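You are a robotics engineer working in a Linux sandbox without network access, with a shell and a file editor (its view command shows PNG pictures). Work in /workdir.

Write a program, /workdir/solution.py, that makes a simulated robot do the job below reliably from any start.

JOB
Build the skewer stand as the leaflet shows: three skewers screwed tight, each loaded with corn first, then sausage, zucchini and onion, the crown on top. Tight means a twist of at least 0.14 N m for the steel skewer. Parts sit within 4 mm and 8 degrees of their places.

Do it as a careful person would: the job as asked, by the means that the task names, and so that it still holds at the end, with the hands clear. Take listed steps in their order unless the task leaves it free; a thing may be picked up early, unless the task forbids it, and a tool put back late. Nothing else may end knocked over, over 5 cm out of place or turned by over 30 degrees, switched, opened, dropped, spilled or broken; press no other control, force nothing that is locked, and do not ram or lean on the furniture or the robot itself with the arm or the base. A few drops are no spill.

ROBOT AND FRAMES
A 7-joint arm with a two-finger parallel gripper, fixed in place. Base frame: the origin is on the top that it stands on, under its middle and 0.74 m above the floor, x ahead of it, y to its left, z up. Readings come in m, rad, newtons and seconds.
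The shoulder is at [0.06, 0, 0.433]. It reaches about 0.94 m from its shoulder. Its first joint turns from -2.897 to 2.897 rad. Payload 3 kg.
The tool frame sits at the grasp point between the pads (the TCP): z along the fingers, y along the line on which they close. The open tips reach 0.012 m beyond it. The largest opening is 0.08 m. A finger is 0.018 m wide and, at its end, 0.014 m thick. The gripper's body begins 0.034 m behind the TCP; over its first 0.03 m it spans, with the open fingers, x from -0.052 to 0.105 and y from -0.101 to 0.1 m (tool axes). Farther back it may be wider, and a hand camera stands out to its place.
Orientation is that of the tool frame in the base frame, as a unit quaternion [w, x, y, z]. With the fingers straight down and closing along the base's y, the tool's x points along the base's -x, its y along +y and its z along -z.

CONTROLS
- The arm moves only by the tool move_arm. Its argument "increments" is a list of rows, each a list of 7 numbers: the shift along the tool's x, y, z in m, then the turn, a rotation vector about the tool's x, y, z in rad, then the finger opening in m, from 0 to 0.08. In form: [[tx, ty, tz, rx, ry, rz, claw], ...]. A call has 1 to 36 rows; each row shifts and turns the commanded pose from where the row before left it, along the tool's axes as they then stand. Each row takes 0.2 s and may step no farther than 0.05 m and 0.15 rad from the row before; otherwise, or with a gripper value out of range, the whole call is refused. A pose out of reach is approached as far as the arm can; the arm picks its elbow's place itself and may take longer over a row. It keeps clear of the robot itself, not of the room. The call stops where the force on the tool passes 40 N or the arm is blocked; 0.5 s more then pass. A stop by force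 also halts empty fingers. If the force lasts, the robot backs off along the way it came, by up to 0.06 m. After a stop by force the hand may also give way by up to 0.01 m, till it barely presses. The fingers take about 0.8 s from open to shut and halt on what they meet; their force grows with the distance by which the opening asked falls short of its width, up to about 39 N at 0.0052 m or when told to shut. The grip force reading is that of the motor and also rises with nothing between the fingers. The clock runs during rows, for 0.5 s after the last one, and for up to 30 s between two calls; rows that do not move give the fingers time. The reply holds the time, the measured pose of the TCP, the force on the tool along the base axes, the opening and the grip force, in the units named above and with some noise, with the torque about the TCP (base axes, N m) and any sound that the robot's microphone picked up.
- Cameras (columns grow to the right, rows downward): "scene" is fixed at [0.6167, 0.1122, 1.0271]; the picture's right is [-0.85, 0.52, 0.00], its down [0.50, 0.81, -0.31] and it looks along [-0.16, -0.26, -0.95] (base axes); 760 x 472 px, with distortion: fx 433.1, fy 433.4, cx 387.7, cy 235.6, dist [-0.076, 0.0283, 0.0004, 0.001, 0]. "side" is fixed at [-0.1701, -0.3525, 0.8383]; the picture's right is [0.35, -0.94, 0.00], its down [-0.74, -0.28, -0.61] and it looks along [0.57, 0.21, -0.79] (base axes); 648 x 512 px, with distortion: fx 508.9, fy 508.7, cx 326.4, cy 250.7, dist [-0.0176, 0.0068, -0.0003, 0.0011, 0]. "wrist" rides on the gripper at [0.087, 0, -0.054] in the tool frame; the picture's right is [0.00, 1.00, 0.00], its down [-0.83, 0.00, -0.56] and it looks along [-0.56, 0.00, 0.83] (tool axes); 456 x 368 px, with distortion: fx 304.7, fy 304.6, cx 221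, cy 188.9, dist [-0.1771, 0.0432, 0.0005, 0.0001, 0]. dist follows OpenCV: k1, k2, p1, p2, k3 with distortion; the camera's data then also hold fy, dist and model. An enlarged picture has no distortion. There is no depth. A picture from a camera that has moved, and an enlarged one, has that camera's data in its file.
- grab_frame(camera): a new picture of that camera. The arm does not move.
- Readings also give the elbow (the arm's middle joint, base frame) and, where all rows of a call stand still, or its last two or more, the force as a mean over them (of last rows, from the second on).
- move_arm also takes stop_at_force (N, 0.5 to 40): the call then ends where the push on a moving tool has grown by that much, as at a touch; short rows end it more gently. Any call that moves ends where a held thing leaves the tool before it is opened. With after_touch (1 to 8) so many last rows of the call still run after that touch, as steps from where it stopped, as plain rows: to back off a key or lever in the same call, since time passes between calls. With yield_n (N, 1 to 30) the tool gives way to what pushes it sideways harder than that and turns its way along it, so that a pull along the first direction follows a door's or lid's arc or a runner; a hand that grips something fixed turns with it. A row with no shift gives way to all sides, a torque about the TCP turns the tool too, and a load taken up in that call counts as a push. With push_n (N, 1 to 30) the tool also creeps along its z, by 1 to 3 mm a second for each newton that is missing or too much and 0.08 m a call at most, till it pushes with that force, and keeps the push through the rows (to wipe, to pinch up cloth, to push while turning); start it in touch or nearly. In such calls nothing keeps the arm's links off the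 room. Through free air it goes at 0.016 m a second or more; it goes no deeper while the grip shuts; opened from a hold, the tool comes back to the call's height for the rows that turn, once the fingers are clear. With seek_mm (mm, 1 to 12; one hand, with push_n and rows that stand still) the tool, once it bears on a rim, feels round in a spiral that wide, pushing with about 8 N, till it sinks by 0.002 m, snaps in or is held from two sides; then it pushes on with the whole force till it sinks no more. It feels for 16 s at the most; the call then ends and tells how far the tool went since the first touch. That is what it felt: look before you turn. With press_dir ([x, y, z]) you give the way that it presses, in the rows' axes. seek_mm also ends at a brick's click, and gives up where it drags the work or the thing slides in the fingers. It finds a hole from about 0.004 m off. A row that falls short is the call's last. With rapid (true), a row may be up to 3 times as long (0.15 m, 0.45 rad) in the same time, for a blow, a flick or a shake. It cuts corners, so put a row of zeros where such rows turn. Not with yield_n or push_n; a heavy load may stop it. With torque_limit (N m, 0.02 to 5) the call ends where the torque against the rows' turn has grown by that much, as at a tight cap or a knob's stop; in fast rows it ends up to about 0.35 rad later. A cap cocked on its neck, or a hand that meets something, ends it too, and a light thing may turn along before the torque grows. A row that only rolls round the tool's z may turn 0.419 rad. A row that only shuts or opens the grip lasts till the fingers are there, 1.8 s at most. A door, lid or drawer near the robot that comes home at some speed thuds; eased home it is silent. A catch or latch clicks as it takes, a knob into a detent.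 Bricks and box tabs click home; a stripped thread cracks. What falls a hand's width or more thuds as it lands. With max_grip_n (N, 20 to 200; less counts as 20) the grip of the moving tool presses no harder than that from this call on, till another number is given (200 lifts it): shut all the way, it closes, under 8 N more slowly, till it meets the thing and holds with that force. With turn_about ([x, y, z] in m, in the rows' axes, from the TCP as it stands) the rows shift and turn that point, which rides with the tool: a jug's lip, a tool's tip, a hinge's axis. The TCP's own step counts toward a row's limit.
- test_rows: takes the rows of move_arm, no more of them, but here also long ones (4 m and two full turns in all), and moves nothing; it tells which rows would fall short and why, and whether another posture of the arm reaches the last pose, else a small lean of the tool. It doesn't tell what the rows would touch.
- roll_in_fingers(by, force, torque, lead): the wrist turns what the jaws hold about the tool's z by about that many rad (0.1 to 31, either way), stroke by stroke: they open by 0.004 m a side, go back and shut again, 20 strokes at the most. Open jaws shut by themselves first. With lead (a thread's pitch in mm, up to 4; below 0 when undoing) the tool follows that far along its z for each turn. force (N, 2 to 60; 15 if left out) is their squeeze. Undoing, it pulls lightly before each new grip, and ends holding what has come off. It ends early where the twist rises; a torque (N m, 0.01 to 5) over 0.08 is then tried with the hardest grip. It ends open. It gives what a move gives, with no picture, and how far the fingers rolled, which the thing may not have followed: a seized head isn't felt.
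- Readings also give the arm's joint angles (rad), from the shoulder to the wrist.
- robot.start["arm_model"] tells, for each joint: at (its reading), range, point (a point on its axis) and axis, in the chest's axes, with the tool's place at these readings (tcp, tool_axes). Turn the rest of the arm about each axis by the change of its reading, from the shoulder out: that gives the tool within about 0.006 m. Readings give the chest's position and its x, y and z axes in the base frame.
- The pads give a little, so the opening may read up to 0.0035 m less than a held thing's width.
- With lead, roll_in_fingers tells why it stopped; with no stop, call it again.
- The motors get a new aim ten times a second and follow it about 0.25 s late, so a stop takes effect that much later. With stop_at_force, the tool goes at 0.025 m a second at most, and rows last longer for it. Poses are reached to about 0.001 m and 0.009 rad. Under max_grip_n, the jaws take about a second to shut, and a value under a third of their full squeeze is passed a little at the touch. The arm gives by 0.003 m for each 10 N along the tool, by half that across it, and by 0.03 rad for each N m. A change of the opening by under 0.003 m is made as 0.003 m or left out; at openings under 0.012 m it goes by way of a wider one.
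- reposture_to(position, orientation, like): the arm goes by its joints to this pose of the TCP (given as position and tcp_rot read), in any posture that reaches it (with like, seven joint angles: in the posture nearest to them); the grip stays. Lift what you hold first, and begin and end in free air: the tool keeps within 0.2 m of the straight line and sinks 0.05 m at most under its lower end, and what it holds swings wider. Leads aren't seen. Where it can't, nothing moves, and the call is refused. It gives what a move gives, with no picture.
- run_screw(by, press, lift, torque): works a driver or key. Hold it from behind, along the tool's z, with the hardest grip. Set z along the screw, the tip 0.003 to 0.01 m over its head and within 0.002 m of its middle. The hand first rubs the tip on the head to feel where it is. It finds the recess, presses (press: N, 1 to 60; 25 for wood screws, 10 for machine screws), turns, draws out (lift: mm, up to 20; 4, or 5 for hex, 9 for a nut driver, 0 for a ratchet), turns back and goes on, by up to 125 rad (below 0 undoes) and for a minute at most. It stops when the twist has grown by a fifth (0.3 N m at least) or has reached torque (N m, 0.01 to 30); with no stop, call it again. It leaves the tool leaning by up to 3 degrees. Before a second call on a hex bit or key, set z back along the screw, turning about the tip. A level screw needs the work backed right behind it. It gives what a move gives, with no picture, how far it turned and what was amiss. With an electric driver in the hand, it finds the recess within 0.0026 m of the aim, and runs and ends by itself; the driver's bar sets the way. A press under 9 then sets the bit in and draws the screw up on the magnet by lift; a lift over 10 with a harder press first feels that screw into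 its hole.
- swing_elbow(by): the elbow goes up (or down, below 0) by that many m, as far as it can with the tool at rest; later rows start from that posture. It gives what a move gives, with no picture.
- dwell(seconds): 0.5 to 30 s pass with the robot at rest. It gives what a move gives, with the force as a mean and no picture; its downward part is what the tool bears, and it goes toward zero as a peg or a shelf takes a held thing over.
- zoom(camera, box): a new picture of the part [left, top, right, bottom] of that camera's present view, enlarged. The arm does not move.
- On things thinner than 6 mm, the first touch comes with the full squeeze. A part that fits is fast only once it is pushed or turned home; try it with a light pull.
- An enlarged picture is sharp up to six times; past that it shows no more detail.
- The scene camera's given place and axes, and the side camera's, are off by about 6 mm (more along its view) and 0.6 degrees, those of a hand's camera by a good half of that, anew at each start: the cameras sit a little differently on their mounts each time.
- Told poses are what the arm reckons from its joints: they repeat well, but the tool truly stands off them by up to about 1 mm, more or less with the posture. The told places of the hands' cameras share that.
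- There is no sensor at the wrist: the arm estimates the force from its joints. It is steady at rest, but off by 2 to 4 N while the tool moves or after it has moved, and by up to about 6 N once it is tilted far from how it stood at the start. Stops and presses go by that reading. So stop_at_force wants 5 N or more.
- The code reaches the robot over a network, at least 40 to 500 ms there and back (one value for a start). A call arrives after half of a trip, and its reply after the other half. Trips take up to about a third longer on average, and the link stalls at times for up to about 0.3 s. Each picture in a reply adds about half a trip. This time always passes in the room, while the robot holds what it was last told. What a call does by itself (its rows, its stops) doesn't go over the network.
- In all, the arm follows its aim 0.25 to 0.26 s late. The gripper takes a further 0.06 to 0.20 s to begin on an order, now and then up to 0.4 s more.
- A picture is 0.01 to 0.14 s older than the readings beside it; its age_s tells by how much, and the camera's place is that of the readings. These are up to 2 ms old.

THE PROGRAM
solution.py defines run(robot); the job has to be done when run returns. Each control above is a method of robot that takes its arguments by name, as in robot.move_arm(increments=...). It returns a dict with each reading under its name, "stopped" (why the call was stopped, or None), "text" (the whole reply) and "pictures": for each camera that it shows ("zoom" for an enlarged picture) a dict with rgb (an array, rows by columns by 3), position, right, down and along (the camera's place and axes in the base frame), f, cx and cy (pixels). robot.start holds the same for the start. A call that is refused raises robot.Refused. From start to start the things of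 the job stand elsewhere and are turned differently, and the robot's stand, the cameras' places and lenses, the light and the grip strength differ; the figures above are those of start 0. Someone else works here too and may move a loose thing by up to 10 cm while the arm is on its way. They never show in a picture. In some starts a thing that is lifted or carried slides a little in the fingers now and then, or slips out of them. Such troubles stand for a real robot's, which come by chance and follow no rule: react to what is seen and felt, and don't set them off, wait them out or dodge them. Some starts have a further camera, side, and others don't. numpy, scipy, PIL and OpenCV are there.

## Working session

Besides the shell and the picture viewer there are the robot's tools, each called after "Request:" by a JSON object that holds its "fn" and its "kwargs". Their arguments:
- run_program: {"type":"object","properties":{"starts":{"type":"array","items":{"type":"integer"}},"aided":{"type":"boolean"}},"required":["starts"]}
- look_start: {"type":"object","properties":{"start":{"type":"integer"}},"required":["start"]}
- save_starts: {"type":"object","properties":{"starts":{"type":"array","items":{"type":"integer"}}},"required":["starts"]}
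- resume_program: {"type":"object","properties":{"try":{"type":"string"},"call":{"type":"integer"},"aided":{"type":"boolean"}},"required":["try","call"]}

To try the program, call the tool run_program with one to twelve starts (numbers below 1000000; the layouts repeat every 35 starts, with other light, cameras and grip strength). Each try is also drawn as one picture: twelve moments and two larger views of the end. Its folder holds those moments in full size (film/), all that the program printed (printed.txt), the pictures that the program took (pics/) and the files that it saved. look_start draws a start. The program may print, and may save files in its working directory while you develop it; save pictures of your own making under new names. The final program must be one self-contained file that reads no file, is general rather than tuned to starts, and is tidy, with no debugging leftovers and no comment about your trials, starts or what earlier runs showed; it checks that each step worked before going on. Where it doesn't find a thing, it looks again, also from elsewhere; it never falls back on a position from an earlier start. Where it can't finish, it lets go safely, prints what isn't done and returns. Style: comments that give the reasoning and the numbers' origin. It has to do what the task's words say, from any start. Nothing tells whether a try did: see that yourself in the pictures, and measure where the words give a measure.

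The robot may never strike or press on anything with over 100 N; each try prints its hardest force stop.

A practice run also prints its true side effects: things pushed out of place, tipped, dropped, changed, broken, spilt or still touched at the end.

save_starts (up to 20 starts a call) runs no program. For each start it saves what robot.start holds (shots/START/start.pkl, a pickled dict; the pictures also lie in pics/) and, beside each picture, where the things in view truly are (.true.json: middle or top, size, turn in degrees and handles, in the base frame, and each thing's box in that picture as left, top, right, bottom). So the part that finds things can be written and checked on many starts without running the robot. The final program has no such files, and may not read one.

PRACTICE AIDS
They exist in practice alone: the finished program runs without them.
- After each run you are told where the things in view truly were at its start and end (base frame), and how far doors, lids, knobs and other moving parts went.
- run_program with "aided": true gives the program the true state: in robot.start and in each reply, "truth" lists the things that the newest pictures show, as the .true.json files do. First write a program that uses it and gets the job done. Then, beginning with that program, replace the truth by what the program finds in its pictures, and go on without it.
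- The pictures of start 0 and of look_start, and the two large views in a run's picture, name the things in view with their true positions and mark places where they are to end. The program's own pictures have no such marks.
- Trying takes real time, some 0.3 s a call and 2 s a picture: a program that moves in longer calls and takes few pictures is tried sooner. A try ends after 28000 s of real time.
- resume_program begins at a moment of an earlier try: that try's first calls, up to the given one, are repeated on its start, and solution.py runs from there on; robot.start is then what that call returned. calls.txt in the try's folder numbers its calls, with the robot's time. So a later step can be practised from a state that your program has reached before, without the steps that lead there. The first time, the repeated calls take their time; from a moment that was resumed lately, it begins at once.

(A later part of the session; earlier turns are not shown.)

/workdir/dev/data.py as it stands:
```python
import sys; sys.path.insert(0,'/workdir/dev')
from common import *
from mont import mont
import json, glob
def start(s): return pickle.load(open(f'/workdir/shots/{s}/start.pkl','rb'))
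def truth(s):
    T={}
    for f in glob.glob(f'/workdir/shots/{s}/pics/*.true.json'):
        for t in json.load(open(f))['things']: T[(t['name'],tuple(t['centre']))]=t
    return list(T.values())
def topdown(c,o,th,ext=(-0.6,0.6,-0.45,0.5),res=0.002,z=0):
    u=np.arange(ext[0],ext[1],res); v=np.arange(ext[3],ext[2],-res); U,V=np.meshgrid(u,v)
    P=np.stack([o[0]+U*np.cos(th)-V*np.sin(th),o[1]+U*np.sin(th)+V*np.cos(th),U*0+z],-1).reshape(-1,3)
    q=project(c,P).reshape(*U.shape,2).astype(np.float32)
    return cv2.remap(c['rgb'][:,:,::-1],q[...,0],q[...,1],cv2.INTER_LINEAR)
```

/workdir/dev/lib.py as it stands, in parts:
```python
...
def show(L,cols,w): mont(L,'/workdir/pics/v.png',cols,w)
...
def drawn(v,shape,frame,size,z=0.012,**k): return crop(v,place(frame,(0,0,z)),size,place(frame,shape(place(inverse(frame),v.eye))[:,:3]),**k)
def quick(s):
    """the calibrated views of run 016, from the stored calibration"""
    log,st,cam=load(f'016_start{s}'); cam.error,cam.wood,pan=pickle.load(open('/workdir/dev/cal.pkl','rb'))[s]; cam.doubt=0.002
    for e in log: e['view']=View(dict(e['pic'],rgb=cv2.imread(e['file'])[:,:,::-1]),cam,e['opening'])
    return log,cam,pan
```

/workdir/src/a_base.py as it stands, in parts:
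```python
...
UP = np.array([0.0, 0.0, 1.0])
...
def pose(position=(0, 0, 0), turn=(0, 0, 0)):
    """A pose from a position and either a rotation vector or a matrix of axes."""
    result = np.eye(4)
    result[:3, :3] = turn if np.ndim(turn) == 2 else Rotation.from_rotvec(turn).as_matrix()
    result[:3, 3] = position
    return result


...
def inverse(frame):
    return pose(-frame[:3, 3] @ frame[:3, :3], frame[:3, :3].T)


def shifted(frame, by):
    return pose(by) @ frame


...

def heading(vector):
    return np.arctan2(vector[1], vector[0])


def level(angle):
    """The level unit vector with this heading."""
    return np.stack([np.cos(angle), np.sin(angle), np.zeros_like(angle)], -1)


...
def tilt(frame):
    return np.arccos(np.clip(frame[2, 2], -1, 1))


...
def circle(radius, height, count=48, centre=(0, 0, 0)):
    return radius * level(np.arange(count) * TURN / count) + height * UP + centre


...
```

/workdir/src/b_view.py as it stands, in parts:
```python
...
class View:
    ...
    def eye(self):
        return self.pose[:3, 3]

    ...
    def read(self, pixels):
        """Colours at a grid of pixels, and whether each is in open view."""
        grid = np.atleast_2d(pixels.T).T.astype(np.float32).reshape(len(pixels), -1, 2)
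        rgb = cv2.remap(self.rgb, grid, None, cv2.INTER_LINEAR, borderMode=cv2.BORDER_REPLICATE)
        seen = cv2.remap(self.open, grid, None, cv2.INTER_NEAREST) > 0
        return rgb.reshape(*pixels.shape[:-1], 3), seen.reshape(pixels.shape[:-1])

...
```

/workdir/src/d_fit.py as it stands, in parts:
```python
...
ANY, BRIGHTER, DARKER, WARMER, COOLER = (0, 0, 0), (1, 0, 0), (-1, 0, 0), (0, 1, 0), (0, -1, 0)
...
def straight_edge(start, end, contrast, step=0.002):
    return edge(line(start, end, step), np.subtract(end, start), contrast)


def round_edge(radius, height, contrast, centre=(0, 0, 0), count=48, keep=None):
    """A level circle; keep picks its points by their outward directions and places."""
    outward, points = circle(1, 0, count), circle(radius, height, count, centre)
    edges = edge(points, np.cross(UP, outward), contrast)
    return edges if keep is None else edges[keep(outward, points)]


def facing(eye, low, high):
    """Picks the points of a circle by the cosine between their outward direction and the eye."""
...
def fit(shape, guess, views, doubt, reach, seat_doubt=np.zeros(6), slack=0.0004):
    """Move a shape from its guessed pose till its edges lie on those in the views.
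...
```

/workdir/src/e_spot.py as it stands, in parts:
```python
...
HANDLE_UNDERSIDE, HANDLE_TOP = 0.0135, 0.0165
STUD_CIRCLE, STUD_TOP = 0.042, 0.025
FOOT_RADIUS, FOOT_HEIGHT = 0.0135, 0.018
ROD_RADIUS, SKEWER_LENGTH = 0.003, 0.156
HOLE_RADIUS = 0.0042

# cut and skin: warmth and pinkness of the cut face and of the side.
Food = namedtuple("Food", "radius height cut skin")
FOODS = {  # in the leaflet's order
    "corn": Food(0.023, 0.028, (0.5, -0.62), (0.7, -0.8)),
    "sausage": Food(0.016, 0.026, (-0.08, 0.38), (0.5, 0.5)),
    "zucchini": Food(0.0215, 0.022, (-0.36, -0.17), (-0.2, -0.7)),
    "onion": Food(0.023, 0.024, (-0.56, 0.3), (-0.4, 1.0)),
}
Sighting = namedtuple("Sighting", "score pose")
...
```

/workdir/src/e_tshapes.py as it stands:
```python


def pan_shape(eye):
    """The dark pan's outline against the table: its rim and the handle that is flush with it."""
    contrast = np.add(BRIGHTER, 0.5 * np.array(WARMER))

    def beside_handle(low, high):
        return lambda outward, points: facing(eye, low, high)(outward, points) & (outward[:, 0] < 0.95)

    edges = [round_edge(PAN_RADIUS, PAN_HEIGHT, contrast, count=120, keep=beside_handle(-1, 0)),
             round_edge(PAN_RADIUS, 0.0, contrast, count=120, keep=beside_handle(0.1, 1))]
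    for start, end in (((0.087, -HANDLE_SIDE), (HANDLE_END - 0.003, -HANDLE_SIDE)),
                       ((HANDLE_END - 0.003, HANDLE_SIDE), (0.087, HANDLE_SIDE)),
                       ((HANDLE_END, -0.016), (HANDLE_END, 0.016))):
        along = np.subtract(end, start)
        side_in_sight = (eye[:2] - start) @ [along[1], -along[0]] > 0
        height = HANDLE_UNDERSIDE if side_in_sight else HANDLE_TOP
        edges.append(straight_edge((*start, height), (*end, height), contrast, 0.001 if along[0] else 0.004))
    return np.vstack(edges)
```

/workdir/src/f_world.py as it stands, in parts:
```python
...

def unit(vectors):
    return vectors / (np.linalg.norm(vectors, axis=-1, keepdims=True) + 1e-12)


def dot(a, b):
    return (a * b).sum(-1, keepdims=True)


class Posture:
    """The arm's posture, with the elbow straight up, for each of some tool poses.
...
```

View /workdir/pics/v.png

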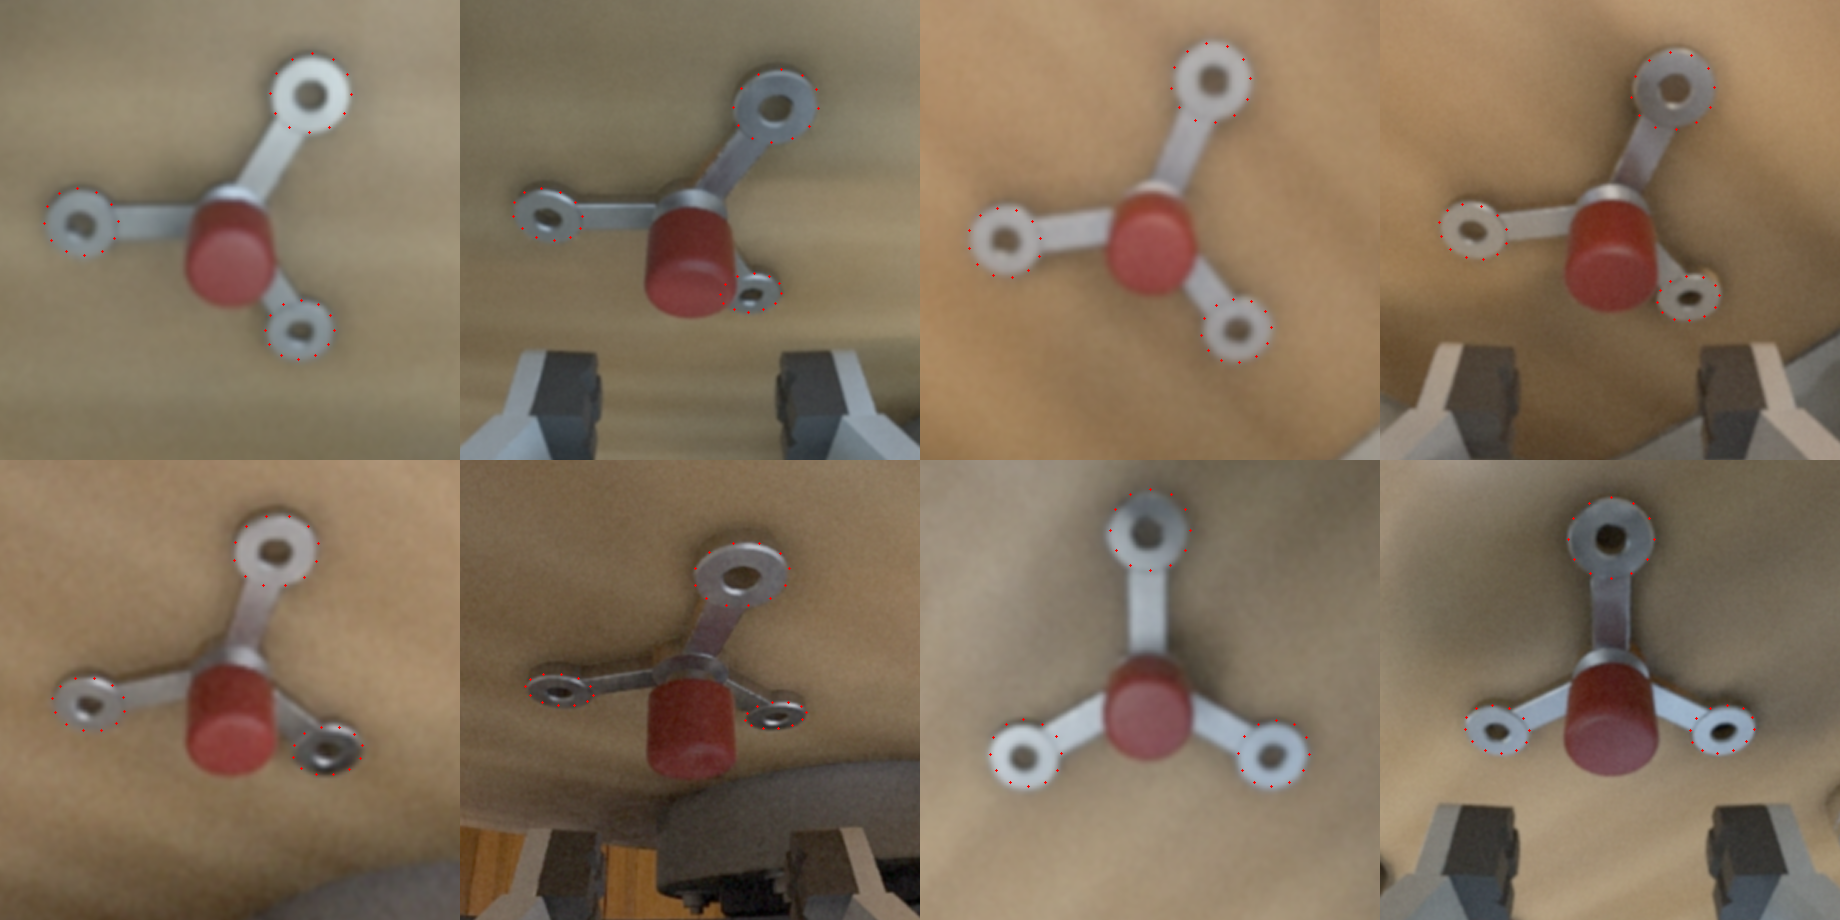

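```bash
cd /workdir; grep -l turn_about dev/e*.py; for r in 009_start2 010_start2 011_start1 012_start1; do echo $r; wc -l runs/$r/printed.txt; done; cat dev/e7.py | tail -70
```

```text
dev/e8.py
009_start2
17 runs/009_start2/printed.txt
010_start2
9 runs/010_start2/printed.txt
011_start1
37 runs/011_start1/printed.txt
012_start1
24 runs/012_start1/printed.txt
def run(robot):
    a = Arm(robot)
    c = robot.start['pictures']['scene']; log = []
    P = np.array([0.40, 0.24, 0.2])
    v = (P + [0, 0, 0.06]) - c['position']; v /= np.linalg.norm(v)
    def shot(size=0.32, at=(0.02, 0, -0.07)):
        X = a.p + a.R @ np.array(at); u, w = project(c, X)[0]
        h = c['f'] * size / np.linalg.norm(X - c['position']) / 2
        z = robot.zoom(camera='scene', box=[max(0,int(u-h)), max(0,int(w-h)), int(u+h), int(w+h)])['pictures']['zoom']
        log.append((a.last, z)); a.show()
    def frame(y=None, x=None):
        zz = np.array([0, 0, -1.0]); zz -= v * (zz @ v); zz /= np.linalg.norm(zz)
        if y is not None: return np.stack([np.cross(y, zz), y, zz], 1)
        return np.stack([x, np.cross(zz, x), zz], 1)
    for Q in (frame(y=-v), frame(x=-v), frame(y=v), frame(x=v)):
        try:
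            a.go(P, Q, claw=0.04, still=1)
        except Exception as e: print(e)
        shot(); shot(0.2, (0.025, 0, -0.05))
    a.go(P, frame(y=v)); a.go(P, frame(x=-v))
    Q = frame(x=-v) @ Rot.from_euler('y', 1.3).as_matrix()
    a.go(P + [0, 0.03, 0.08], Q, still=1); shot(0.3, (0.02, 0, -0.04))
    pickle.dump(log, open('log.pkl', 'wb'))
```

```bash
cd /workdir; head -c 5000 runs/010_start2/printed.txt
```

```text
 t 2.0 p [0.3995, 0.2407, 0.1996] q [-0.058, -0.195, 0.938, 0.282] F [1.9, 1.1, 1.0] T [-0.03, 0.02, 0.17] o 0.04 g 0.0 stop None
 t 2.0 p [0.3995, 0.2407, 0.1996] q [-0.058, -0.195, 0.938, 0.282] F [1.9, 1.1, 1.0] T [-0.03, 0.02, 0.17] o 0.04 g 0.0 stop None
 t 5.6 p [0.3998, 0.2398, 0.201] q [-0.238, 0.525, 0.803, 0.153] F [1.5, 0.0, -0.2] T [0.02, 0.03, 0.03] o 0.04 g 0.0 stop None
 t 5.6 p [0.3998, 0.2398, 0.201] q [-0.238, 0.525, 0.803, 0.153] F [1.5, 0.0, -0.2] T [0.02, 0.03, 0.03] o 0.04 g 0.0 stop None
 t 10.0 p [0.3996, 0.2407, 0.2003] q [-0.283, 0.934, 0.208, -0.057] F [-0.1, 0.3, -0.2] T [0.04, -0.11, -0.12] o 0.04 g 0.1 stop None
 t 10.0 p [0.3996, 0.2407, 0.2003] q [-0.283, 0.934, 0.208, -0.057] F [-0.1, 0.3, -0.2] T [0.04, -0.11, -0.12] o 0.04 g 0.1 stop None
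 t 11.3 p [0.3995, 0.2405, 0.2001] q [-0.281, 0.937, 0.2, -0.055] F [0.4, -0.4, -0.3] T [0.23, -0.11, -0.12] o 0.04 g 0.1 stop None
 t 11.3 p [0.3995, 0.2405, 0.2001] q [-0.281, 0.937, 0.2, -0.055] F [0.4, -0.4, -0.3] T [0.23, -0.11, -0.12] o 0.04 g 0.1 stop None
 t 18.3 p [0.4004, 0.269, 0.2807] q [0.674, -0.322, -0.494, -0.444] F [-0.5, 0.8, -1.5] T [0.16, 0.11, -0.28] o 0.04 g 0.1 stop None
```

```bash
cd /workdir; tail -60 dev/e8.py; cut -c1-210 runs/011_start1/printed.txt
```

```text
def run(robot):
    a = Arm(robot); a.claw = 0.0
    st = np.array([0.1768, -0.353])
    def rep(tag):
        l = a.last
        print(tag, l['time'], l['position'], 'F', l['wrist_force'], 'T', l['wrist_torque'], l['opening'], l['grip_force'], tr(a, 'steel skewer', st), tr(a, 'skewer pan', st), (l['stopped'] or '')[:60], [x for x in l['text'].split('\n') if 'sound' in x])
    a.go(a.p, claw=0.04, still=1)
    a.go([*st, 0.21]); 
    c = np.array([0.003, 0, 0.009])
    for yaw in (60, 90, 120, -170):
        Q = slanted(np.radians(yaw))
        r = robot.test_rows(increments=a.rows([(np.array([*st, 0.2]) - Q @ c, Q, 0.04), (np.array([*st, 0.025]) - Q @ c, Q, 0.04)], 0.1, 0.3)); print(yaw, r['text'])
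    Q = slanted(np.radians(75))
    a.go(np.array([*st, 0.21]) - Q @ c, Q); rep('above'); print(a.last['joint angles'])
    robot.grab_frame(camera='wrist')
    for h in (0.1, 0.05, 0.025):
        a.go(np.array([*st, h]) - Q @ c, Q, step=0.015, stop_at_force=8); rep('down'); print(a.last['joint angles'])
        robot.grab_frame(camera='wrist')
    robot.zoom(camera='side', box=[230, 180, 430, 380])
    for i in range(5):
        t0 = a.last['wrist_torque'][2]
        a.go(a.p, claw=0.0, still=2); rep('shut')
        ax = -a.R.T @ np.array([0, 0, 1.0])
        a.last = robot.move_arm(increments=[[0, 0, 0, *map(float, ax * 0.02), 0.0]] * 4, turn_about=list(c)); rep('turned')
        for k in range(2):
            a.last = robot.dwell(seconds=0.5); rep('  dwell')
        a.last = robot.move_arm(increments=[[0, 0, 0, 0, 0, 0, 0.04]] * 2); a.claw = 0.04; rep('opened')
    robot.grab_frame(camera='wrist')
60 every row is in reach
90 every row is in reach
120 every row is in reach
-170 would fall short: row 9, 10, 11, 12 (row 9: joint 7 at its end (1 is at the shoulder); short by 0.0 m and 0.07 rad; another posture of the arm reaches the last pose)
above 72.3 [0.1803, -0.3468, 0.2164] F [-1.3, 1.0, -0.5] T [-0.08, -0.12, 0.01] 0.0396 0.0 ([0.177, -0.353, 0.092], -179.0, 0) ([0.213, -0.361, 0.013], -178.0, 0)  []
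[-1.042, -0.051, -0.208, 2.815, -1.71, 0.393, -0.955]
down 77.6 [0.1785, -0.345, 0.1059] F [-1.4, 1.5, 0.9] T [-0.18, -0.23, 0.1] 0.0396 0.1 ([0.177, -0.353, 0.092], -179.0, 0) ([0.213, -0.361, 0.013], -178.0, 0)  []
[-1.037, 0.382, -0.148, 2.623, -2.136, 0.433, -0.394]
down 80.4 [0.18, -0.3455, 0.056] F [-1.5, 1.2, 0.9] T [-0.06, -0.17, 0.13] 0.0396 0.1 ([0.177, -0.353, 0.092], -179.0, 0) ([0.213, -0.361, 0.013], -178.0, 0)  []
[-1.054, 0.562, -0.099, 2.529, -2.243, 0.492, -0.239]
down 82.3 [0.1792, -0.3471, 0.0315] F [-0.3, 1.3, 0.9] T [-0.07, -0.2, 0.16] 0.0396 0.0 ([0.177, -0.353, 0.092], -179.0, 0) ([0.213, -0.361, 0.013], -178.0, 0)  []
[-1.065, 0.648, -0.082, 2.48, -2.283, 0.518, -0.185]
shut 84.2 [0.1789, -0.347, 0.0313] F [-2.1, 1.9, 1.0] T [-0.15, -0.36, 0.07] 0.0277 37.8 ([0.177, -0.353, 0.092], -179.0, 0) ([0.213, -0.361, 0.013], -178.0, 0)  []
turned 85.7 [0.1793, -0.3472, 0.0313] F [-3.1, 1.3, 1.4] T [0.01, -0.58, 0.28] 0.0277 38.4 ([0.177, -0.353, 0.092], 177.0, 0) ([0.213, -0.361, 0.013], -178.0, 0)  []
  dwell 86.8 [0.1793, -0.3472, 0.0313] F [-1.9, 0.8, 1.0] T [-0.02, -0.55, 0.24] 0.0277 37.7 ([0.177, -0.353, 0.092], 177.0, 0) ([0.213, -0.361, 0.013], -178.0, 0)  []
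  dwell 88.0 [0.1793, -0.3472, 0.0313] F [-3.2, 1.7, 1.6] T [0.01, -0.52, 0.21] 0.0277 38.1 ([0.177, -0.353, 0.092], 177.0, 0) ([0.213, -0.361, 0.013], -178.0, 0)  []
opened 89.2 [0.1797, -0.3475, 0.0311] F [-1.4, 0.4, 1.6] T [0.07, -0.28, 0.15] 0.0397 0.0 ([0.177, -0.353, 0.092], 177.0, 0) ([0.213, -0.361, 0.013], -178.0, 0)  []
shut 90.8 [0.1793, -0.3474, 0.0312] F [-3.7, 1.0, 1.4] T [-0.01, -0.4, 0.1] 0.0277 38.5 ([0.177, -0.353, 0.092], 177.0, 0) ([0.213, -0.361, 0.013], -178.0, 0)  []
turned 92.2 [0.1796, -0.3476, 0.0313] F [-4.0, 1.6, 0.1] T [-0.08, -0.65, 0.36] 0.0276 37.8 ([0.177, -0.353, 0.092], 173.0, 0) ([0.213, -0.361, 0.013], -178.0, 0)  []
  dwell 93.3 [0.1796, -0.3476, 0.0313] F [-5.2, 2.8, 0.6] T [-0.06, -0.73, 0.37] 0.0276 37.9 ([0.177, -0.353, 0.092], 173.0, 0) ([0.213, -0.361, 0.013], -178.0, 0)  []
  dwell 94.5 [0.1796, -0.3476, 0.0313] F [-4.4, 2.2, 0.1] T [-0.15, -0.87, 0.4] 0.0276 38.4 ([0.177, -0.353, 0.092], 173.0, 0) ([0.213, -0.361, 0.013], -178.0, 0)  []
opened 95.7 [0.1797, -0.3477, 0.0312] F [-1.9, 2.1, 0.3] T [-0.06, -0.3, 0.19] 0.0396 0.0 ([0.177, -0.353, 0.092], 173.0, 0) ([0.213, -0.361, 0.013], -178.0, 0)  []
shut 97.1 [0.1797, -0.3476, 0.0313] F [-2.4, 2.4, 0.5] T [-0.12, -0.45, 0.18] 0.0277 38.1 ([0.177, -0.353, 0.092], 173.0, 0) ([0.213, -0.361, 0.013], -178.0, 0)  []
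turned 98.6 [0.1801, -0.3479, 0.0313] F [-3.8, 2.9, 0.6] T [-0.08, -0.53, 0.43] 0.0276 37.9 ([0.177, -0.353, 0.092], 169.0, 0) ([0.213, -0.361, 0.013], -178.0, 0)  []
  dwell 99.7 [0.1801, -0.3479, 0.0313] F [-3.7, 3.2, 0.8] T [-0.08, -0.48, 0.34] 0.0276 38.0 ([0.177, -0.353, 0.092], 169.0, 0) ([0.213, -0.361, 0.013], -178.0, 0)  []
  dwell 100.8 [0.1801, -0.3479, 0.0313] F [-3.4, 3.0, 0.5] T [-0.09, -0.48, 0.3] 0.0276 37.5 ([0.177, -0.353, 0.092], 169.0, 0) ([0.213, -0.361, 0.013], -178.0, 0)  []
opened 102.0 [0.1802, -0.3479, 0.0312] F [-1.5, 2.2, 1.2] T [-0.01, -0.3, 0.21] 0.0396 0.1 ([0.177, -0.353, 0.092], 169.0, 0) ([0.213, -0.361, 0.013], -178.0, 0)  []
shut 103.5 [0.1801, -0.3479, 0.0313] F [-1.8, 2.1, 1.3] T [-0.06, -0.41, 0.09] 0.0277 38.0 ([0.177, -0.353, 0.092], 169.0, 0) ([0.213, -0.361, 0.013], -178.0, 0)  []
turned 104.9 [0.1805, -0.3481, 0.0312] F [-2.5, 1.1, 1.7] T [0.14, -0.36, 0.32] 0.0276 38.3 ([0.177, -0.353, 0.092], 165.0, 0) ([0.213, -0.361, 0.013], -178.0, 0)  []
  dwell 106.0 [0.1805, -0.3481, 0.0312] F [-2.6, 1.7, 2.0] T [0.14, -0.3, 0.26] 0.0276 37.9 ([0.177, -0.353, 0.092], 165.0, 0) ([0.213, -0.361, 0.013], -178.0, 0)  []
  dwell 107.1 [0.1805, -0.3481, 0.0312] F [-2.7, 1.9, 2.0] T [0.13, -0.29, 0.23] 0.0276 37.9 ([0.177, -0.353, 0.092], 164.0, 0) ([0.213, -0.361, 0.013], -178.0, 0)  []
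opened 108.4 [0.1806, -0.3481, 0.0311] F [-0.3, 0.7, 1.5] T [0.13, -0.09, 0.15] 0.0396 0.0 ([0.177, -0.353, 0.092], 164.0, 0) ([0.213, -0.361, 0.013], -178.0, 0)  []
shut 109.8 [0.1805, -0.348, 0.0311] F [-0.9, 1.0, 1.7] T [0.04, -0.21, 0.12] 0.0277 37.5 ([0.177, -0.353, 0.092], 164.0, 0) ([0.213, -0.361, 0.013], -178.0, 0)  []
turned 111.3 [0.181, -0.3481, 0.0313] F [-1.5, 2.3, 0.1] T [-0.09, -0.41, 0.36] 0.0276 37.7 ([0.177, -0.353, 0.092], 164.0, 0) ([0.213, -0.361, 0.013], -178.0, 0)  []
  dwell 112.4 [0.181, -0.3481, 0.0313] F [-1.2, 2.0, 0.1] T [-0.13, -0.39, 0.27] 0.0276 37.7 ([0.177, -0.353, 0.092], 164.0, 0) ([0.213, -0.361, 0.013], -178.0, 0)  []
  dwell 113.5 [0.1813, -0.348, 0.0314] F [-2.0, 3.4, 0.6] T [-0.08, -0.36, 0.27] 0.0276 38.0 ([0.177, -0.353, 0.092], 164.0, 0) ([0.213, -0.361, 0.013], -178.0, 0)  []
opened 114.8 [0.1815, -0.3481, 0.0313] F [-0.3, 0.6, 0.6] T [0.05, -0.11, 0.03] 0.0396 0.1 ([0.177, -0.353, 0.092], 164.0, 0) ([0.213, -0.361, 0.013], -178.0, 0)  []
```

```bash
cd /workdir; grep -il "roll" runs/*/printed.txt; grep -i -h "roll" runs/00[3-8]_start1/printed.txt | cut -c1-420 | head -14; grep -h "roll_in" dev/e*.py | cut -c1-200
```

```text
runs/005_start1/printed.txt
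runs/008_start1/printed.txt
roll t 41.6 p [0.1763, -0.3524, 0.1525] q [-0.001, 0.602, 0.799, 0.001] F [-0.3, 0.5, 0.8] T [0.12, -0.06, -0.2] o 0.0127 g 0.1 stop None
fingers rolled: 6.004
roll t 68.9 p [0.1764, -0.3526, 0.1518] q [-0.002, 0.486, 0.874, 0.0] F [0.7, 0.1, 0.6] T [0.12, -0.02, -0.02] o 0.0127 g 0.0 stop None
fingers rolled: 6.004
roll t 96.3 p [0.1765, -0.3527, 0.1507] q [-0.006, 0.361, 0.933, -0.002] F [0.4, 0.4, 2.0] T [0.13, -0.12, -0.11] o 0.0127 g 0.1 stop None
fingers rolled: 6.004
roll t 115.3 p [0.177, -0.3529, 0.1503] q [0.002, 0.973, -0.229, -0.001] F [0.4, 0.3, 1.0] T [0.09, -0.05, -0.06] o 0.0127 g 0.0 stop None
fingers rolled: 6.004
roll t 142.1 p [0.1784, -0.3529, 0.1502] q [0.001, 0.996, -0.091, -0.005] F [0.7, -0.7, 1.8] T [0.13, 0.05, 0.0] o 0.0127 g 0.0 stop None
fingers rolled: 6.004
roll t 167.7 p [0.175, -0.3532, 0.1502] q [-0.001, 0.999, 0.046, -0.003] F [-0.5, -0.6, 0.5] T [0.25, -0.19, -0.13] o 0.0128 g 0.0 stop None
fingers rolled: 6.004
0.1 the twist at the wrist rose to the torque asked for ['fingers rolled: 0.035', 'strokes: 2', 'stopped: the twist at the wrist rose to the torque asked for'] (0.092, -179.0, 0)
0.14 None ['fingers rolled: 2.007', 'strokes: 2'] (0.092, -179.0, 0)
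        a.last = robot.roll_in_fingers(by=6.0, force=15, torque=0.17, lead=1.0); a.show('roll'); print(a.last['text'])
        a.last = robot.roll_in_fingers(by=2.0, force=60, torque=tq, lead=1.0)
```

```bash
cd /workdir; cut -c1-200 runs/012_start1/printed.txt; tail -32 dev/e9.py
```

```text
shut 126.9 [0.2821, -0.2071, 0.0177] F [-0.6, 0.5, 0.6] 0.0457 18.2 ([0.282, -0.208, 0.014], 39.0, 0)  ['chest axes: [[1.0, 0.0, 0.0], [0.0, 1.0, 0.0], [0.0, 0.0, 1.0]]']
up 128.6 [0.2821, -0.2073, 0.2302] F [0.1, -0.9, 0.4] 0.0457 17.9 ([0.282, -0.208, 0.227], 39.0, 0)  []
over 131.0 [0.1784, -0.3542, 0.1993] F [0.6, -0.6, 1.1] 0.0457 18.7 ([0.178, -0.355, 0.196], 39.0, 0)  []
on 132.7 [0.1778, -0.3526, 0.1853] F [-0.6, -0.8, -0.5] 0.0457 18.0 ([0.178, -0.354, 0.182], 39.0, 0) stopped in row 3: the force on the tool changed by as much a ["stopped in row 3: the force on the 
open 135.3 [0.1777, -0.3541, 0.1856] F [-0.7, -0.8, 0.0] 0.0598 0.0 ([0.176, -0.353, 0.046], 40.0, 0)  ['chest axes: [[1.0, 0.0, 0.0], [0.0, 1.0, 0.0], [0.0, 0.0, 1.0]]', 'heard: thud']
off 136.3 [0.1759, -0.3525, 0.2286] F [0.8, 0.1, -1.2] 0.0598 0.0 ([0.176, -0.353, 0.046], 40.0, 0)  []
shut 142.5 [0.3617, -0.224, 0.026] F [0.2, 0.4, 1.8] 0.0308 18.2 ([0.362, -0.225, 0.022], 36.0, 0)  ['chest axes: [[1.0, 0.0, 0.0], [0.0, 1.0, 0.0], [0.0, 0.0, 1.0]]']
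up 144.2 [0.3626, -0.2239, 0.2304] F [0.7, 0.0, -0.3] 0.0308 17.6 ([0.363, -0.225, 0.227], 36.0, 0)  []
over 146.8 [0.1778, -0.3539, 0.1987] F [-0.1, -0.2, -0.5] 0.0308 18.0 ([0.178, -0.355, 0.195], 36.0, 0)  []
on 148.6 [0.1772, -0.3538, 0.1843] F [-0.7, 0.1, 0.3] 0.0308 18.0 ([0.177, -0.355, 0.181], 36.0, 1) stopped in row 3: the force on the tool changed by as much a ["stopped in row 3: the force on the to
open 150.6 [0.1771, -0.3537, 0.1843] F [-0.2, -0.2, 0.1] 0.0598 0.0 ([0.177, -0.353, 0.073], 34.0, 0)  ['chest axes: [[1.0, 0.0, 0.0], [0.0, 1.0, 0.0], [0.0, 0.0, 1.0]]']
off 152.6 [0.1766, -0.3533, 0.231] F [-0.6, -1.2, -0.1] 0.0598 0.1 ([0.177, -0.353, 0.073], 34.0, 0)  []
shut 159.0 [0.4621, -0.4334, 0.0245] F [0.2, 0.2, 0.6] 0.0403 17.2 ([0.462, -0.432, 0.02], 86.0, 0)  ['chest axes: [[1.0, 0.0, 0.0], [0.0, 1.0, 0.0], [0.0, 0.0, 1.0]]']
up 160.6 [0.4606, -0.4318, 0.2303] F [-0.1, -0.8, 0.3] 0.0403 17.1 ([0.461, -0.431, 0.226], 86.0, 0)  []
over 162.6 [0.1763, -0.3522, 0.2007] F [0.2, -0.2, 0.1] 0.0403 17.3 ([0.177, -0.351, 0.196], 86.0, 0)  []
on 165.7 [0.177, -0.3532, 0.1421] F [-1.1, -0.3, 0.0] 0.0403 17.4 ([0.177, -0.352, 0.138], 87.0, 0)  []
open 167.5 [0.1773, -0.3532, 0.1424] F [-0.5, -0.1, 0.7] 0.0602 0.0 ([0.176, -0.353, 0.097], 86.0, 0)  ['chest axes: [[1.0, 0.0, 0.0], [0.0, 1.0, 0.0], [0.0, 0.0, 1.0]]']
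off 168.7 [0.1776, -0.3526, 0.2303] F [-0.1, -2.0, -0.6] 0.0602 0.1 ([0.176, -0.353, 0.097], 86.0, 0)  []
shut 174.7 [0.4758, -0.3059, 0.0246] F [-0.7, 0.5, 0.7] 0.044 17.1 ([0.476, -0.304, 0.021], 154.0, 0)  ['chest axes: [[1.0, 0.0, 0.0], [0.0, 1.0, 0.0], [0.0, 0.0, 1.0]]']
up 176.3 [0.474, -0.3029, 0.2299] F [0.4, -0.7, -0.3] 0.044 17.8 ([0.474, -0.301, 0.226], 155.0, 0)  []
over 179.1 [0.1776, -0.3538, 0.2005] F [1.0, -0.2, -0.4] 0.044 17.5 ([0.178, -0.352, 0.197], 155.0, 0)  []
on 182.2 [0.1768, -0.3539, 0.1419] F [0.0, -1.5, -0.7] 0.044 17.5 ([0.177, -0.352, 0.139], 155.0, 0)  []
open 184.4 [0.1768, -0.3525, 0.1422] F [1.3, -0.4, 0.4] 0.06 0.1 ([0.176, -0.353, 0.12], 155.0, 0)  ['chest axes: [[1.0, 0.0, 0.0], [0.0, 1.0, 0.0], [0.0, 0.0, 1.0]]']
off 186.4 [0.1772, -0.3539, 0.2302] F [-0.8, -0.8, 0.0] 0.06 0.0 ([0.176, -0.353, 0.12], 155.0, 0)  []
def run(robot):
    a = Arm(robot); a.claw = 0.04
    st = np.array([0.1768, -0.353])
    def rep(tag, name, at):
        l = a.last
        print(tag, l['time'], l['position'], 'F', l['wrist_force'], l['opening'], l['grip_force'], tr(a, name, np.array(at)), (l['stopped'] or '')[:60], l['text'].split('\n')[12:])
    a.go(a.p + [0, 0, 0.19])
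    Q = down(-np.pi/2)
    a.go([0.25, -0.3, 0.25], down(0)); a.go([0.25, -0.3, 0.25], Q)
    for name, P, w in (('corn wheel', [0.282, -0.208, 0.014], 0.0), ('sausage slice', [0.362, -0.224, 0.022], 0.0), ('zucchini slice', [0.461, -0.432, 0.02], 0.0), ('onion slice', [0.475, -0.304, 0.021], 0.0)):
        a.go([P[0], P[1], 0.23], Q, claw=0.065)
        a.go([P[0], P[1], P[2] + 0.004], Q); robot.grab_frame(camera='wrist')
        a.go(a.p, claw=w, still=1, max_grip_n=20); rep('shut', name, P)
        a.go([P[0], P[1], 0.23], Q); rep('up', name, P)
        a.go([*st, 0.2], Q); rep('over', name, st)
        robot.grab_frame(camera='wrist')
        a.go([*st, 0.143], Q, step=0.01, stop_at_force=6); rep('on', name, st)
        robot.grab_frame(camera='wrist')
        a.go(a.p, claw=0.06, still=3); rep('open', name, st)
        robot.grab_frame(camera='wrist')
        a.go([*st, 0.23], Q); rep('off', name, st)
```

```bash
cd /workdir; export OMP_NUM_THREADS=1
python3 - <<'E'
p='src/e_spot.py'; s=open(p).read()
s=s.replace('''STUD_CIRCLE, STUD_TOP = 0.042, 0.025''','''STUD_CIRCLE, STUD_TOP = 0.042, 0.024''')
s=s.replace('''HOLE_RADIUS = 0.0042
''','''HOLE_RADIUS = 0.004
RING_RADIUS, RING_HEIGHT = 0.0105, 0.004  # the crown's three rings
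KNOB_RADIUS, KNOB_TOP = 0.011, 0.034
''')
s=s.replace('''# cut and skin: warmth and pinkness of the cut face and of the side.
Food = namedtuple("Food", "radius height cut skin")
FOODS = {  # in the leaflet's order
    "corn": Food(0.023, 0.028, (0.5, -0.62), (0.7, -0.8)),
    "sausage": Food(0.016, 0.026, (-0.08, 0.38), (0.5, 0.5)),
    "zucchini": Food(0.0215, 0.022, (-0.36, -0.17), (-0.2, -0.7)),
    "onion": Food(0.023, 0.024, (-0.56, 0.3), (-0.4, 1.0)),
}''','''# face: radius of the cut face; cut and skin: warmth and pinkness of that face and of the side.
Food = namedtuple("Food", "radius height face cut skin")
FOODS = {  # in the leaflet's order
    "corn": Food(0.023, 0.028, 0.0212, (0.5, -0.62), (0.7, -0.8)),
    "sausage": Food(0.016, 0.026, 0.016, (-0.08, 0.38), (0.5, 0.5)),
    "zucchini": Food(0.0215, 0.022, 0.0211, (-0.36, -0.17), (-0.2, -0.7)),
    "onion": Food(0.023, 0.024, 0.0217, (-0.56, 0.3), (-0.4, 1.0)),
}''')
open(p,'w').write(s)
E
cat >> src/e_tshapes.py <<'E'


def drum(eye, radius, low, high, contrast, waist=None):
    """The outline of an upright cylinder, which may bulge to a waist, and the rim of its top."""
    waist = waist or radius
    spread = np.arccos(min(waist / np.linalg.norm(eye[:2]), 1))
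    right, left = (waist * level(heading(eye) + side * spread) for side in (1, -1))
    a, b = (low + share * (high - low) for share in (0.25, 0.75))
    return np.vstack([round_edge(radius, high, contrast, count=36, keep=facing(eye, -1, 0)),
                      round_edge(radius, high, ANY, count=36, keep=facing(eye, 0, 1)),
                      round_edge(radius, low, contrast, count=36, keep=facing(eye, 0.15, 1)),
                      straight_edge(right + a * UP, right + b * UP, contrast, 0.004),
                      straight_edge(left + b * UP, left + a * UP, contrast, 0.004)])


def slice_shape(food):
    def shape(eye):
        return np.vstack([round_edge(HOLE_RADIUS, food.height, BRIGHTER, count=30),
                          drum(eye, food.face, 0.0, food.height, ANY, food.radius)])
    return shape


def skewer_shape(eye):
    """Only the foot shows well: the rod mirrors the table."""
    return drum(eye, FOOT_RADIUS, 0.0, FOOT_HEIGHT, ANY)


def crown_shape(eye):
    edges = [drum(eye, KNOB_RADIUS, 0.012, KNOB_TOP, ANY)]
    for ring in circle(STUD_CIRCLE, 0, 3):
        edges += [round_edge(HOLE_RADIUS, RING_HEIGHT, ANY, ring, 16),
                  round_edge(RING_RADIUS, RING_HEIGHT, ANY, ring, 24, lambda outward, _: outward @ unit(ring) > -0.8)]
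    return np.vstack(edges)


SHAPES = {"skewer": skewer_shape, "crown": crown_shape, **{kind: slice_shape(food) for kind, food in FOODS.items()}}
E
python3 - <<'E'
p='/workdir/src/f_world.py'; s=open(p).read()
u='''def unit(vectors):
    return vectors / (np.linalg.norm(vectors, axis=-1, keepdims=True) + 1e-12)


def dot(a, b):
    return (a * b).sum(-1, keepdims=True)


'''
s=s.replace(u,''); open(p,'w').write(s)
p='/workdir/src/a_base.py'; s=open(p).read()
s=s.replace('def heading(vector):',u+'def heading(vector):'); open(p,'w').write(s)
E
cat > dev/t20.py <<'E'
from lib import *
L=[]
for s in (26,5,19,24,1):
    log,cam,pan=quick(s)
    for kind in ('skewer','crown',*FOODS):
        E={e['tag']:e for e in log if e.get('kind')==kind}
        if 'near' not in E: continue
        T=E['near']['frame']; V=[E[t]['view'] for t in ('hover','near')]; sh=SHAPES[kind]
        g=T@pose((0.003,-0.002,0)); yw=0.05 if kind=='crown' else 0
        def d(f): x=inverse(T)@f.pose; return '%s z%.1f t%.1f s%.2f'%((x[:2,3]*1e3).round(1),x[2,3]*1e3,np.degrees(tilt(x) if not yw else heading(x[:3,0])),f.support)
        out=[d(fit(sh,g,v,(0.003,0.003,0,0,0,yw),0.008)) for v in (V[:1],V[1:])]
        f=fit(sh,g,V,(0.003,0.003,0.003,0.06,0.06,yw),0.008); out.append(d(f))
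        if 'held' in E:
            h=E['held']['view']; G=shifted(f.pose,(0,0,0.03)); f2=fit(sh,shifted(T,(0,0,0.03)),[h],(0.002,0.002,0.0,0.0,0.0,0),0.005); x=inverse(h.tool)@f2.pose
            out.append('held %s s%.2f'%((x[:3,3]*1e3).round(1),f2.support))
            if s in (26,1): L.append(drawn(h,sh,f2.pose,0.07,n=300))
        if s in (26,1): L.append(drawn(V[1],sh,f.pose,0.12 if yw else 0.07,n=300))
        print(s,kind[:5],int(np.degrees(tilt(T))),' | '.join(out))
show(L,6,300)
E
cd dev; python3 t20.py
```

```text
26 skewe 0 [ 0.9 -0.1] z0.0 t0.0 s0.91 | [ 0.5 -0. ] z0.0 t0.0 s0.93 | [0.8 0.2] z-1.9 t1.9 s0.90 | held [ -0.5   0.1 136. ] s0.71
26 crown 0 [-0.2 -0.2] z0.0 t0.4 s0.88 | [-0.3 -0.2] z0.0 t0.3 s0.71 | [-0.6 -0.4] z-0.3 t0.1 s0.80
26 corn 0 [0.2 0.1] z0.0 t0.0 s0.84 | [ 0.2 -0.5] z0.0 t0.0 s0.90 | [0.3 0.1] z-0.6 t0.3 s0.83 | held [ 0.6  0.3 15.8] s0.89
26 sausa 0 [-0.5  0.2] z0.0 t0.0 s0.66 | [0.1 0. ] z0.0 t0.0 s0.87 | [-0.2  0.5] z-0.9 t0.7 s0.68 | held [-0.9  0.1 15.9] s0.83
26 zucch 13 [0.6 1. ] z0.0 t0.0 s0.83 | [0.9 0.4] z0.0 t0.0 s0.73 | [0.5 0.9] z-1.7 t2.2 s0.83
26 onion 0 [0.1 0.7] z0.0 t0.0 s0.72 | [0.1 0.3] z0.0 t0.0 s0.77 | [-0.1  0.5] z-1.0 t1.0 s0.83 | held [ 1.7  0.  15.4] s0.71
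5 skewe 0 [-0.5  0.4] z0.0 t0.0 s0.93 | [-0.6  0.6] z0.0 t0.0 s0.95 | [0.2 0.4] z-1.2 t2.2 s0.85 | held [-57.2  -0.  122.1] s0.92
5 crown 0 [-0.5 -0.7] z0.0 t-0.3 s0.89 | [-0.4 -0.8] z0.0 t0.0 s0.78 | [-0.4 -0.3] z-0.7 t-0.2 s0.79
5 corn 0 [-0.6  0.5] z0.0 t0.0 s0.65 | [-1.8  0.1] z0.0 t0.0 s0.83 | [-0.5  0.2] z-1.1 t0.6 s0.76 | held [ 2.5 -0.3 16.2] s0.73
5 sausa 0 [-0.8  0.2] z0.0 t0.0 s0.77 | [-1.3  0.6] z0.0 t0.0 s0.76 | [-0.4  0.1] z-1.2 t0.3 s0.77 | held [ 2.1 -0.5 15.9] s0.79
5 zucch 0 [-0.7 -0.3] z0.0 t0.0 s0.83 | [-1.7  0.1] z0.0 t0.0 s0.85 | [-0.3 -0.3] z-2.1 t0.6 s0.87 | held [ 1.8 -0.2 15.9] s0.85
5 onion 0 [-0.5  1.2] z0.0 t0.0 s0.67 | [-1.3  1.3] z0.0 t0.0 s0.75 | [0.2 0.1] z-2.0 t1.2 s0.76 | held [ 1.9 -0.1 16.1] s0.84
19 skewe 0 [-0.3 -0.3] z0.0 t0.0 s0.93 | [-0.2 -0.3] z0.0 t0.0 s0.89 | [-0.2 -0.1] z-0.9 t0.1 s0.92 | held [  0.2   0.3 136. ] s0.77
19 crown 0 [0.3 0.1] z0.0 t0.1 s0.72 | [-0.4 -0.3] z0.0 t0.3 s0.71 | [0.5 0.1] z0.5 t0.2 s0.72
19 corn 15 [1.7 0.4] z-0.0 t0.0 s0.88 | [ 1.8 -0. ] z-0.0 t0.0 s0.86 | [1.5 0.1] z-0.5 t0.5 s0.83
19 sausa 0 [1.  0.2] z0.0 t0.0 s0.74 | [1.3 0.4] z0.0 t0.0 s0.90 | [1.  0.2] z-0.5 t0.7 s0.84 | held [ 3.7  0.1 15.1] s0.70
19 zucch 0 [ 1.4 -0.2] z0.0 t0.0 s0.81 | [ 1.5 -0.4] z0.0 t0.0 s0.72 | [ 1.5 -0.5] z-1.0 t1.7 s0.90 | held [ 1.2  0.2 15.8] s0.92
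19 onion 0 [ 1.2 -0.1] z0.0 t0.0 s0.80 | [ 1.  -0.3] z0.0 t0.0 s0.89 | [ 1.2 -0.1] z-0.6 t0.8 s0.82 | held [ 1.1 -0.  16.1] s0.59
24 skewe 0 [-0.9  0.3] z0.0 t0.0 s0.95 | [-0.7  0.7] z0.0 t0.0 s0.89 | [ 0.1 -0.4] z-3.1 t2.6 s0.97 | held [-39.5  -0.9 129.7] s0.89
24 corn 16 [-1.3 -0.3] z0.0 t0.0 s0.91 | [-2.2 -0.1] z0.0 t0.0 s0.94 | [-0.1 -0.4] z-1.4 t0.8 s0.91
24 sausa 21 [0.  0.4] z0.0 t0.0 s0.64 | [-0.4  0.2] z-0.0 t0.0 s0.64 | [0.6 0.4] z-1.5 t2.5 s0.74
24 zucch 0 [-0.3 -0.9] z0.0 t0.0 s0.82 | [-0.8 -0.9] z0.0 t0.0 s0.86 | [-0.  -0.7] z-1.6 t1.1 s0.90 | held [ 2.8 -0.4 15.3] s0.52
24 onion 0 [0.2 0.6] z0.0 t0.0 s0.84 | [0.3 1. ] z0.0 t0.0 s0.83 | [-0.   0.2] z-1.1 t0.5 s0.85 | held [ 6.7 -0.4 15.9] s0.69
1 skewe 0 [0.2 0.2] z0.0 t0.0 s0.91 | [ 0.5 -0. ] z0.0 t0.0 s0.84 | [0.3 0.1] z-1.1 t1.4 s0.89 | held [  1.2  -0.  136.1] s0.84
1 crown 0 [-0.1 -1.3] z0.0 t0.3 s0.87 | [ 0.2 -0.3] z0.0 t0.1 s0.72 | [ 0.4 -1.3] z-1.1 t0.2 s0.77
```

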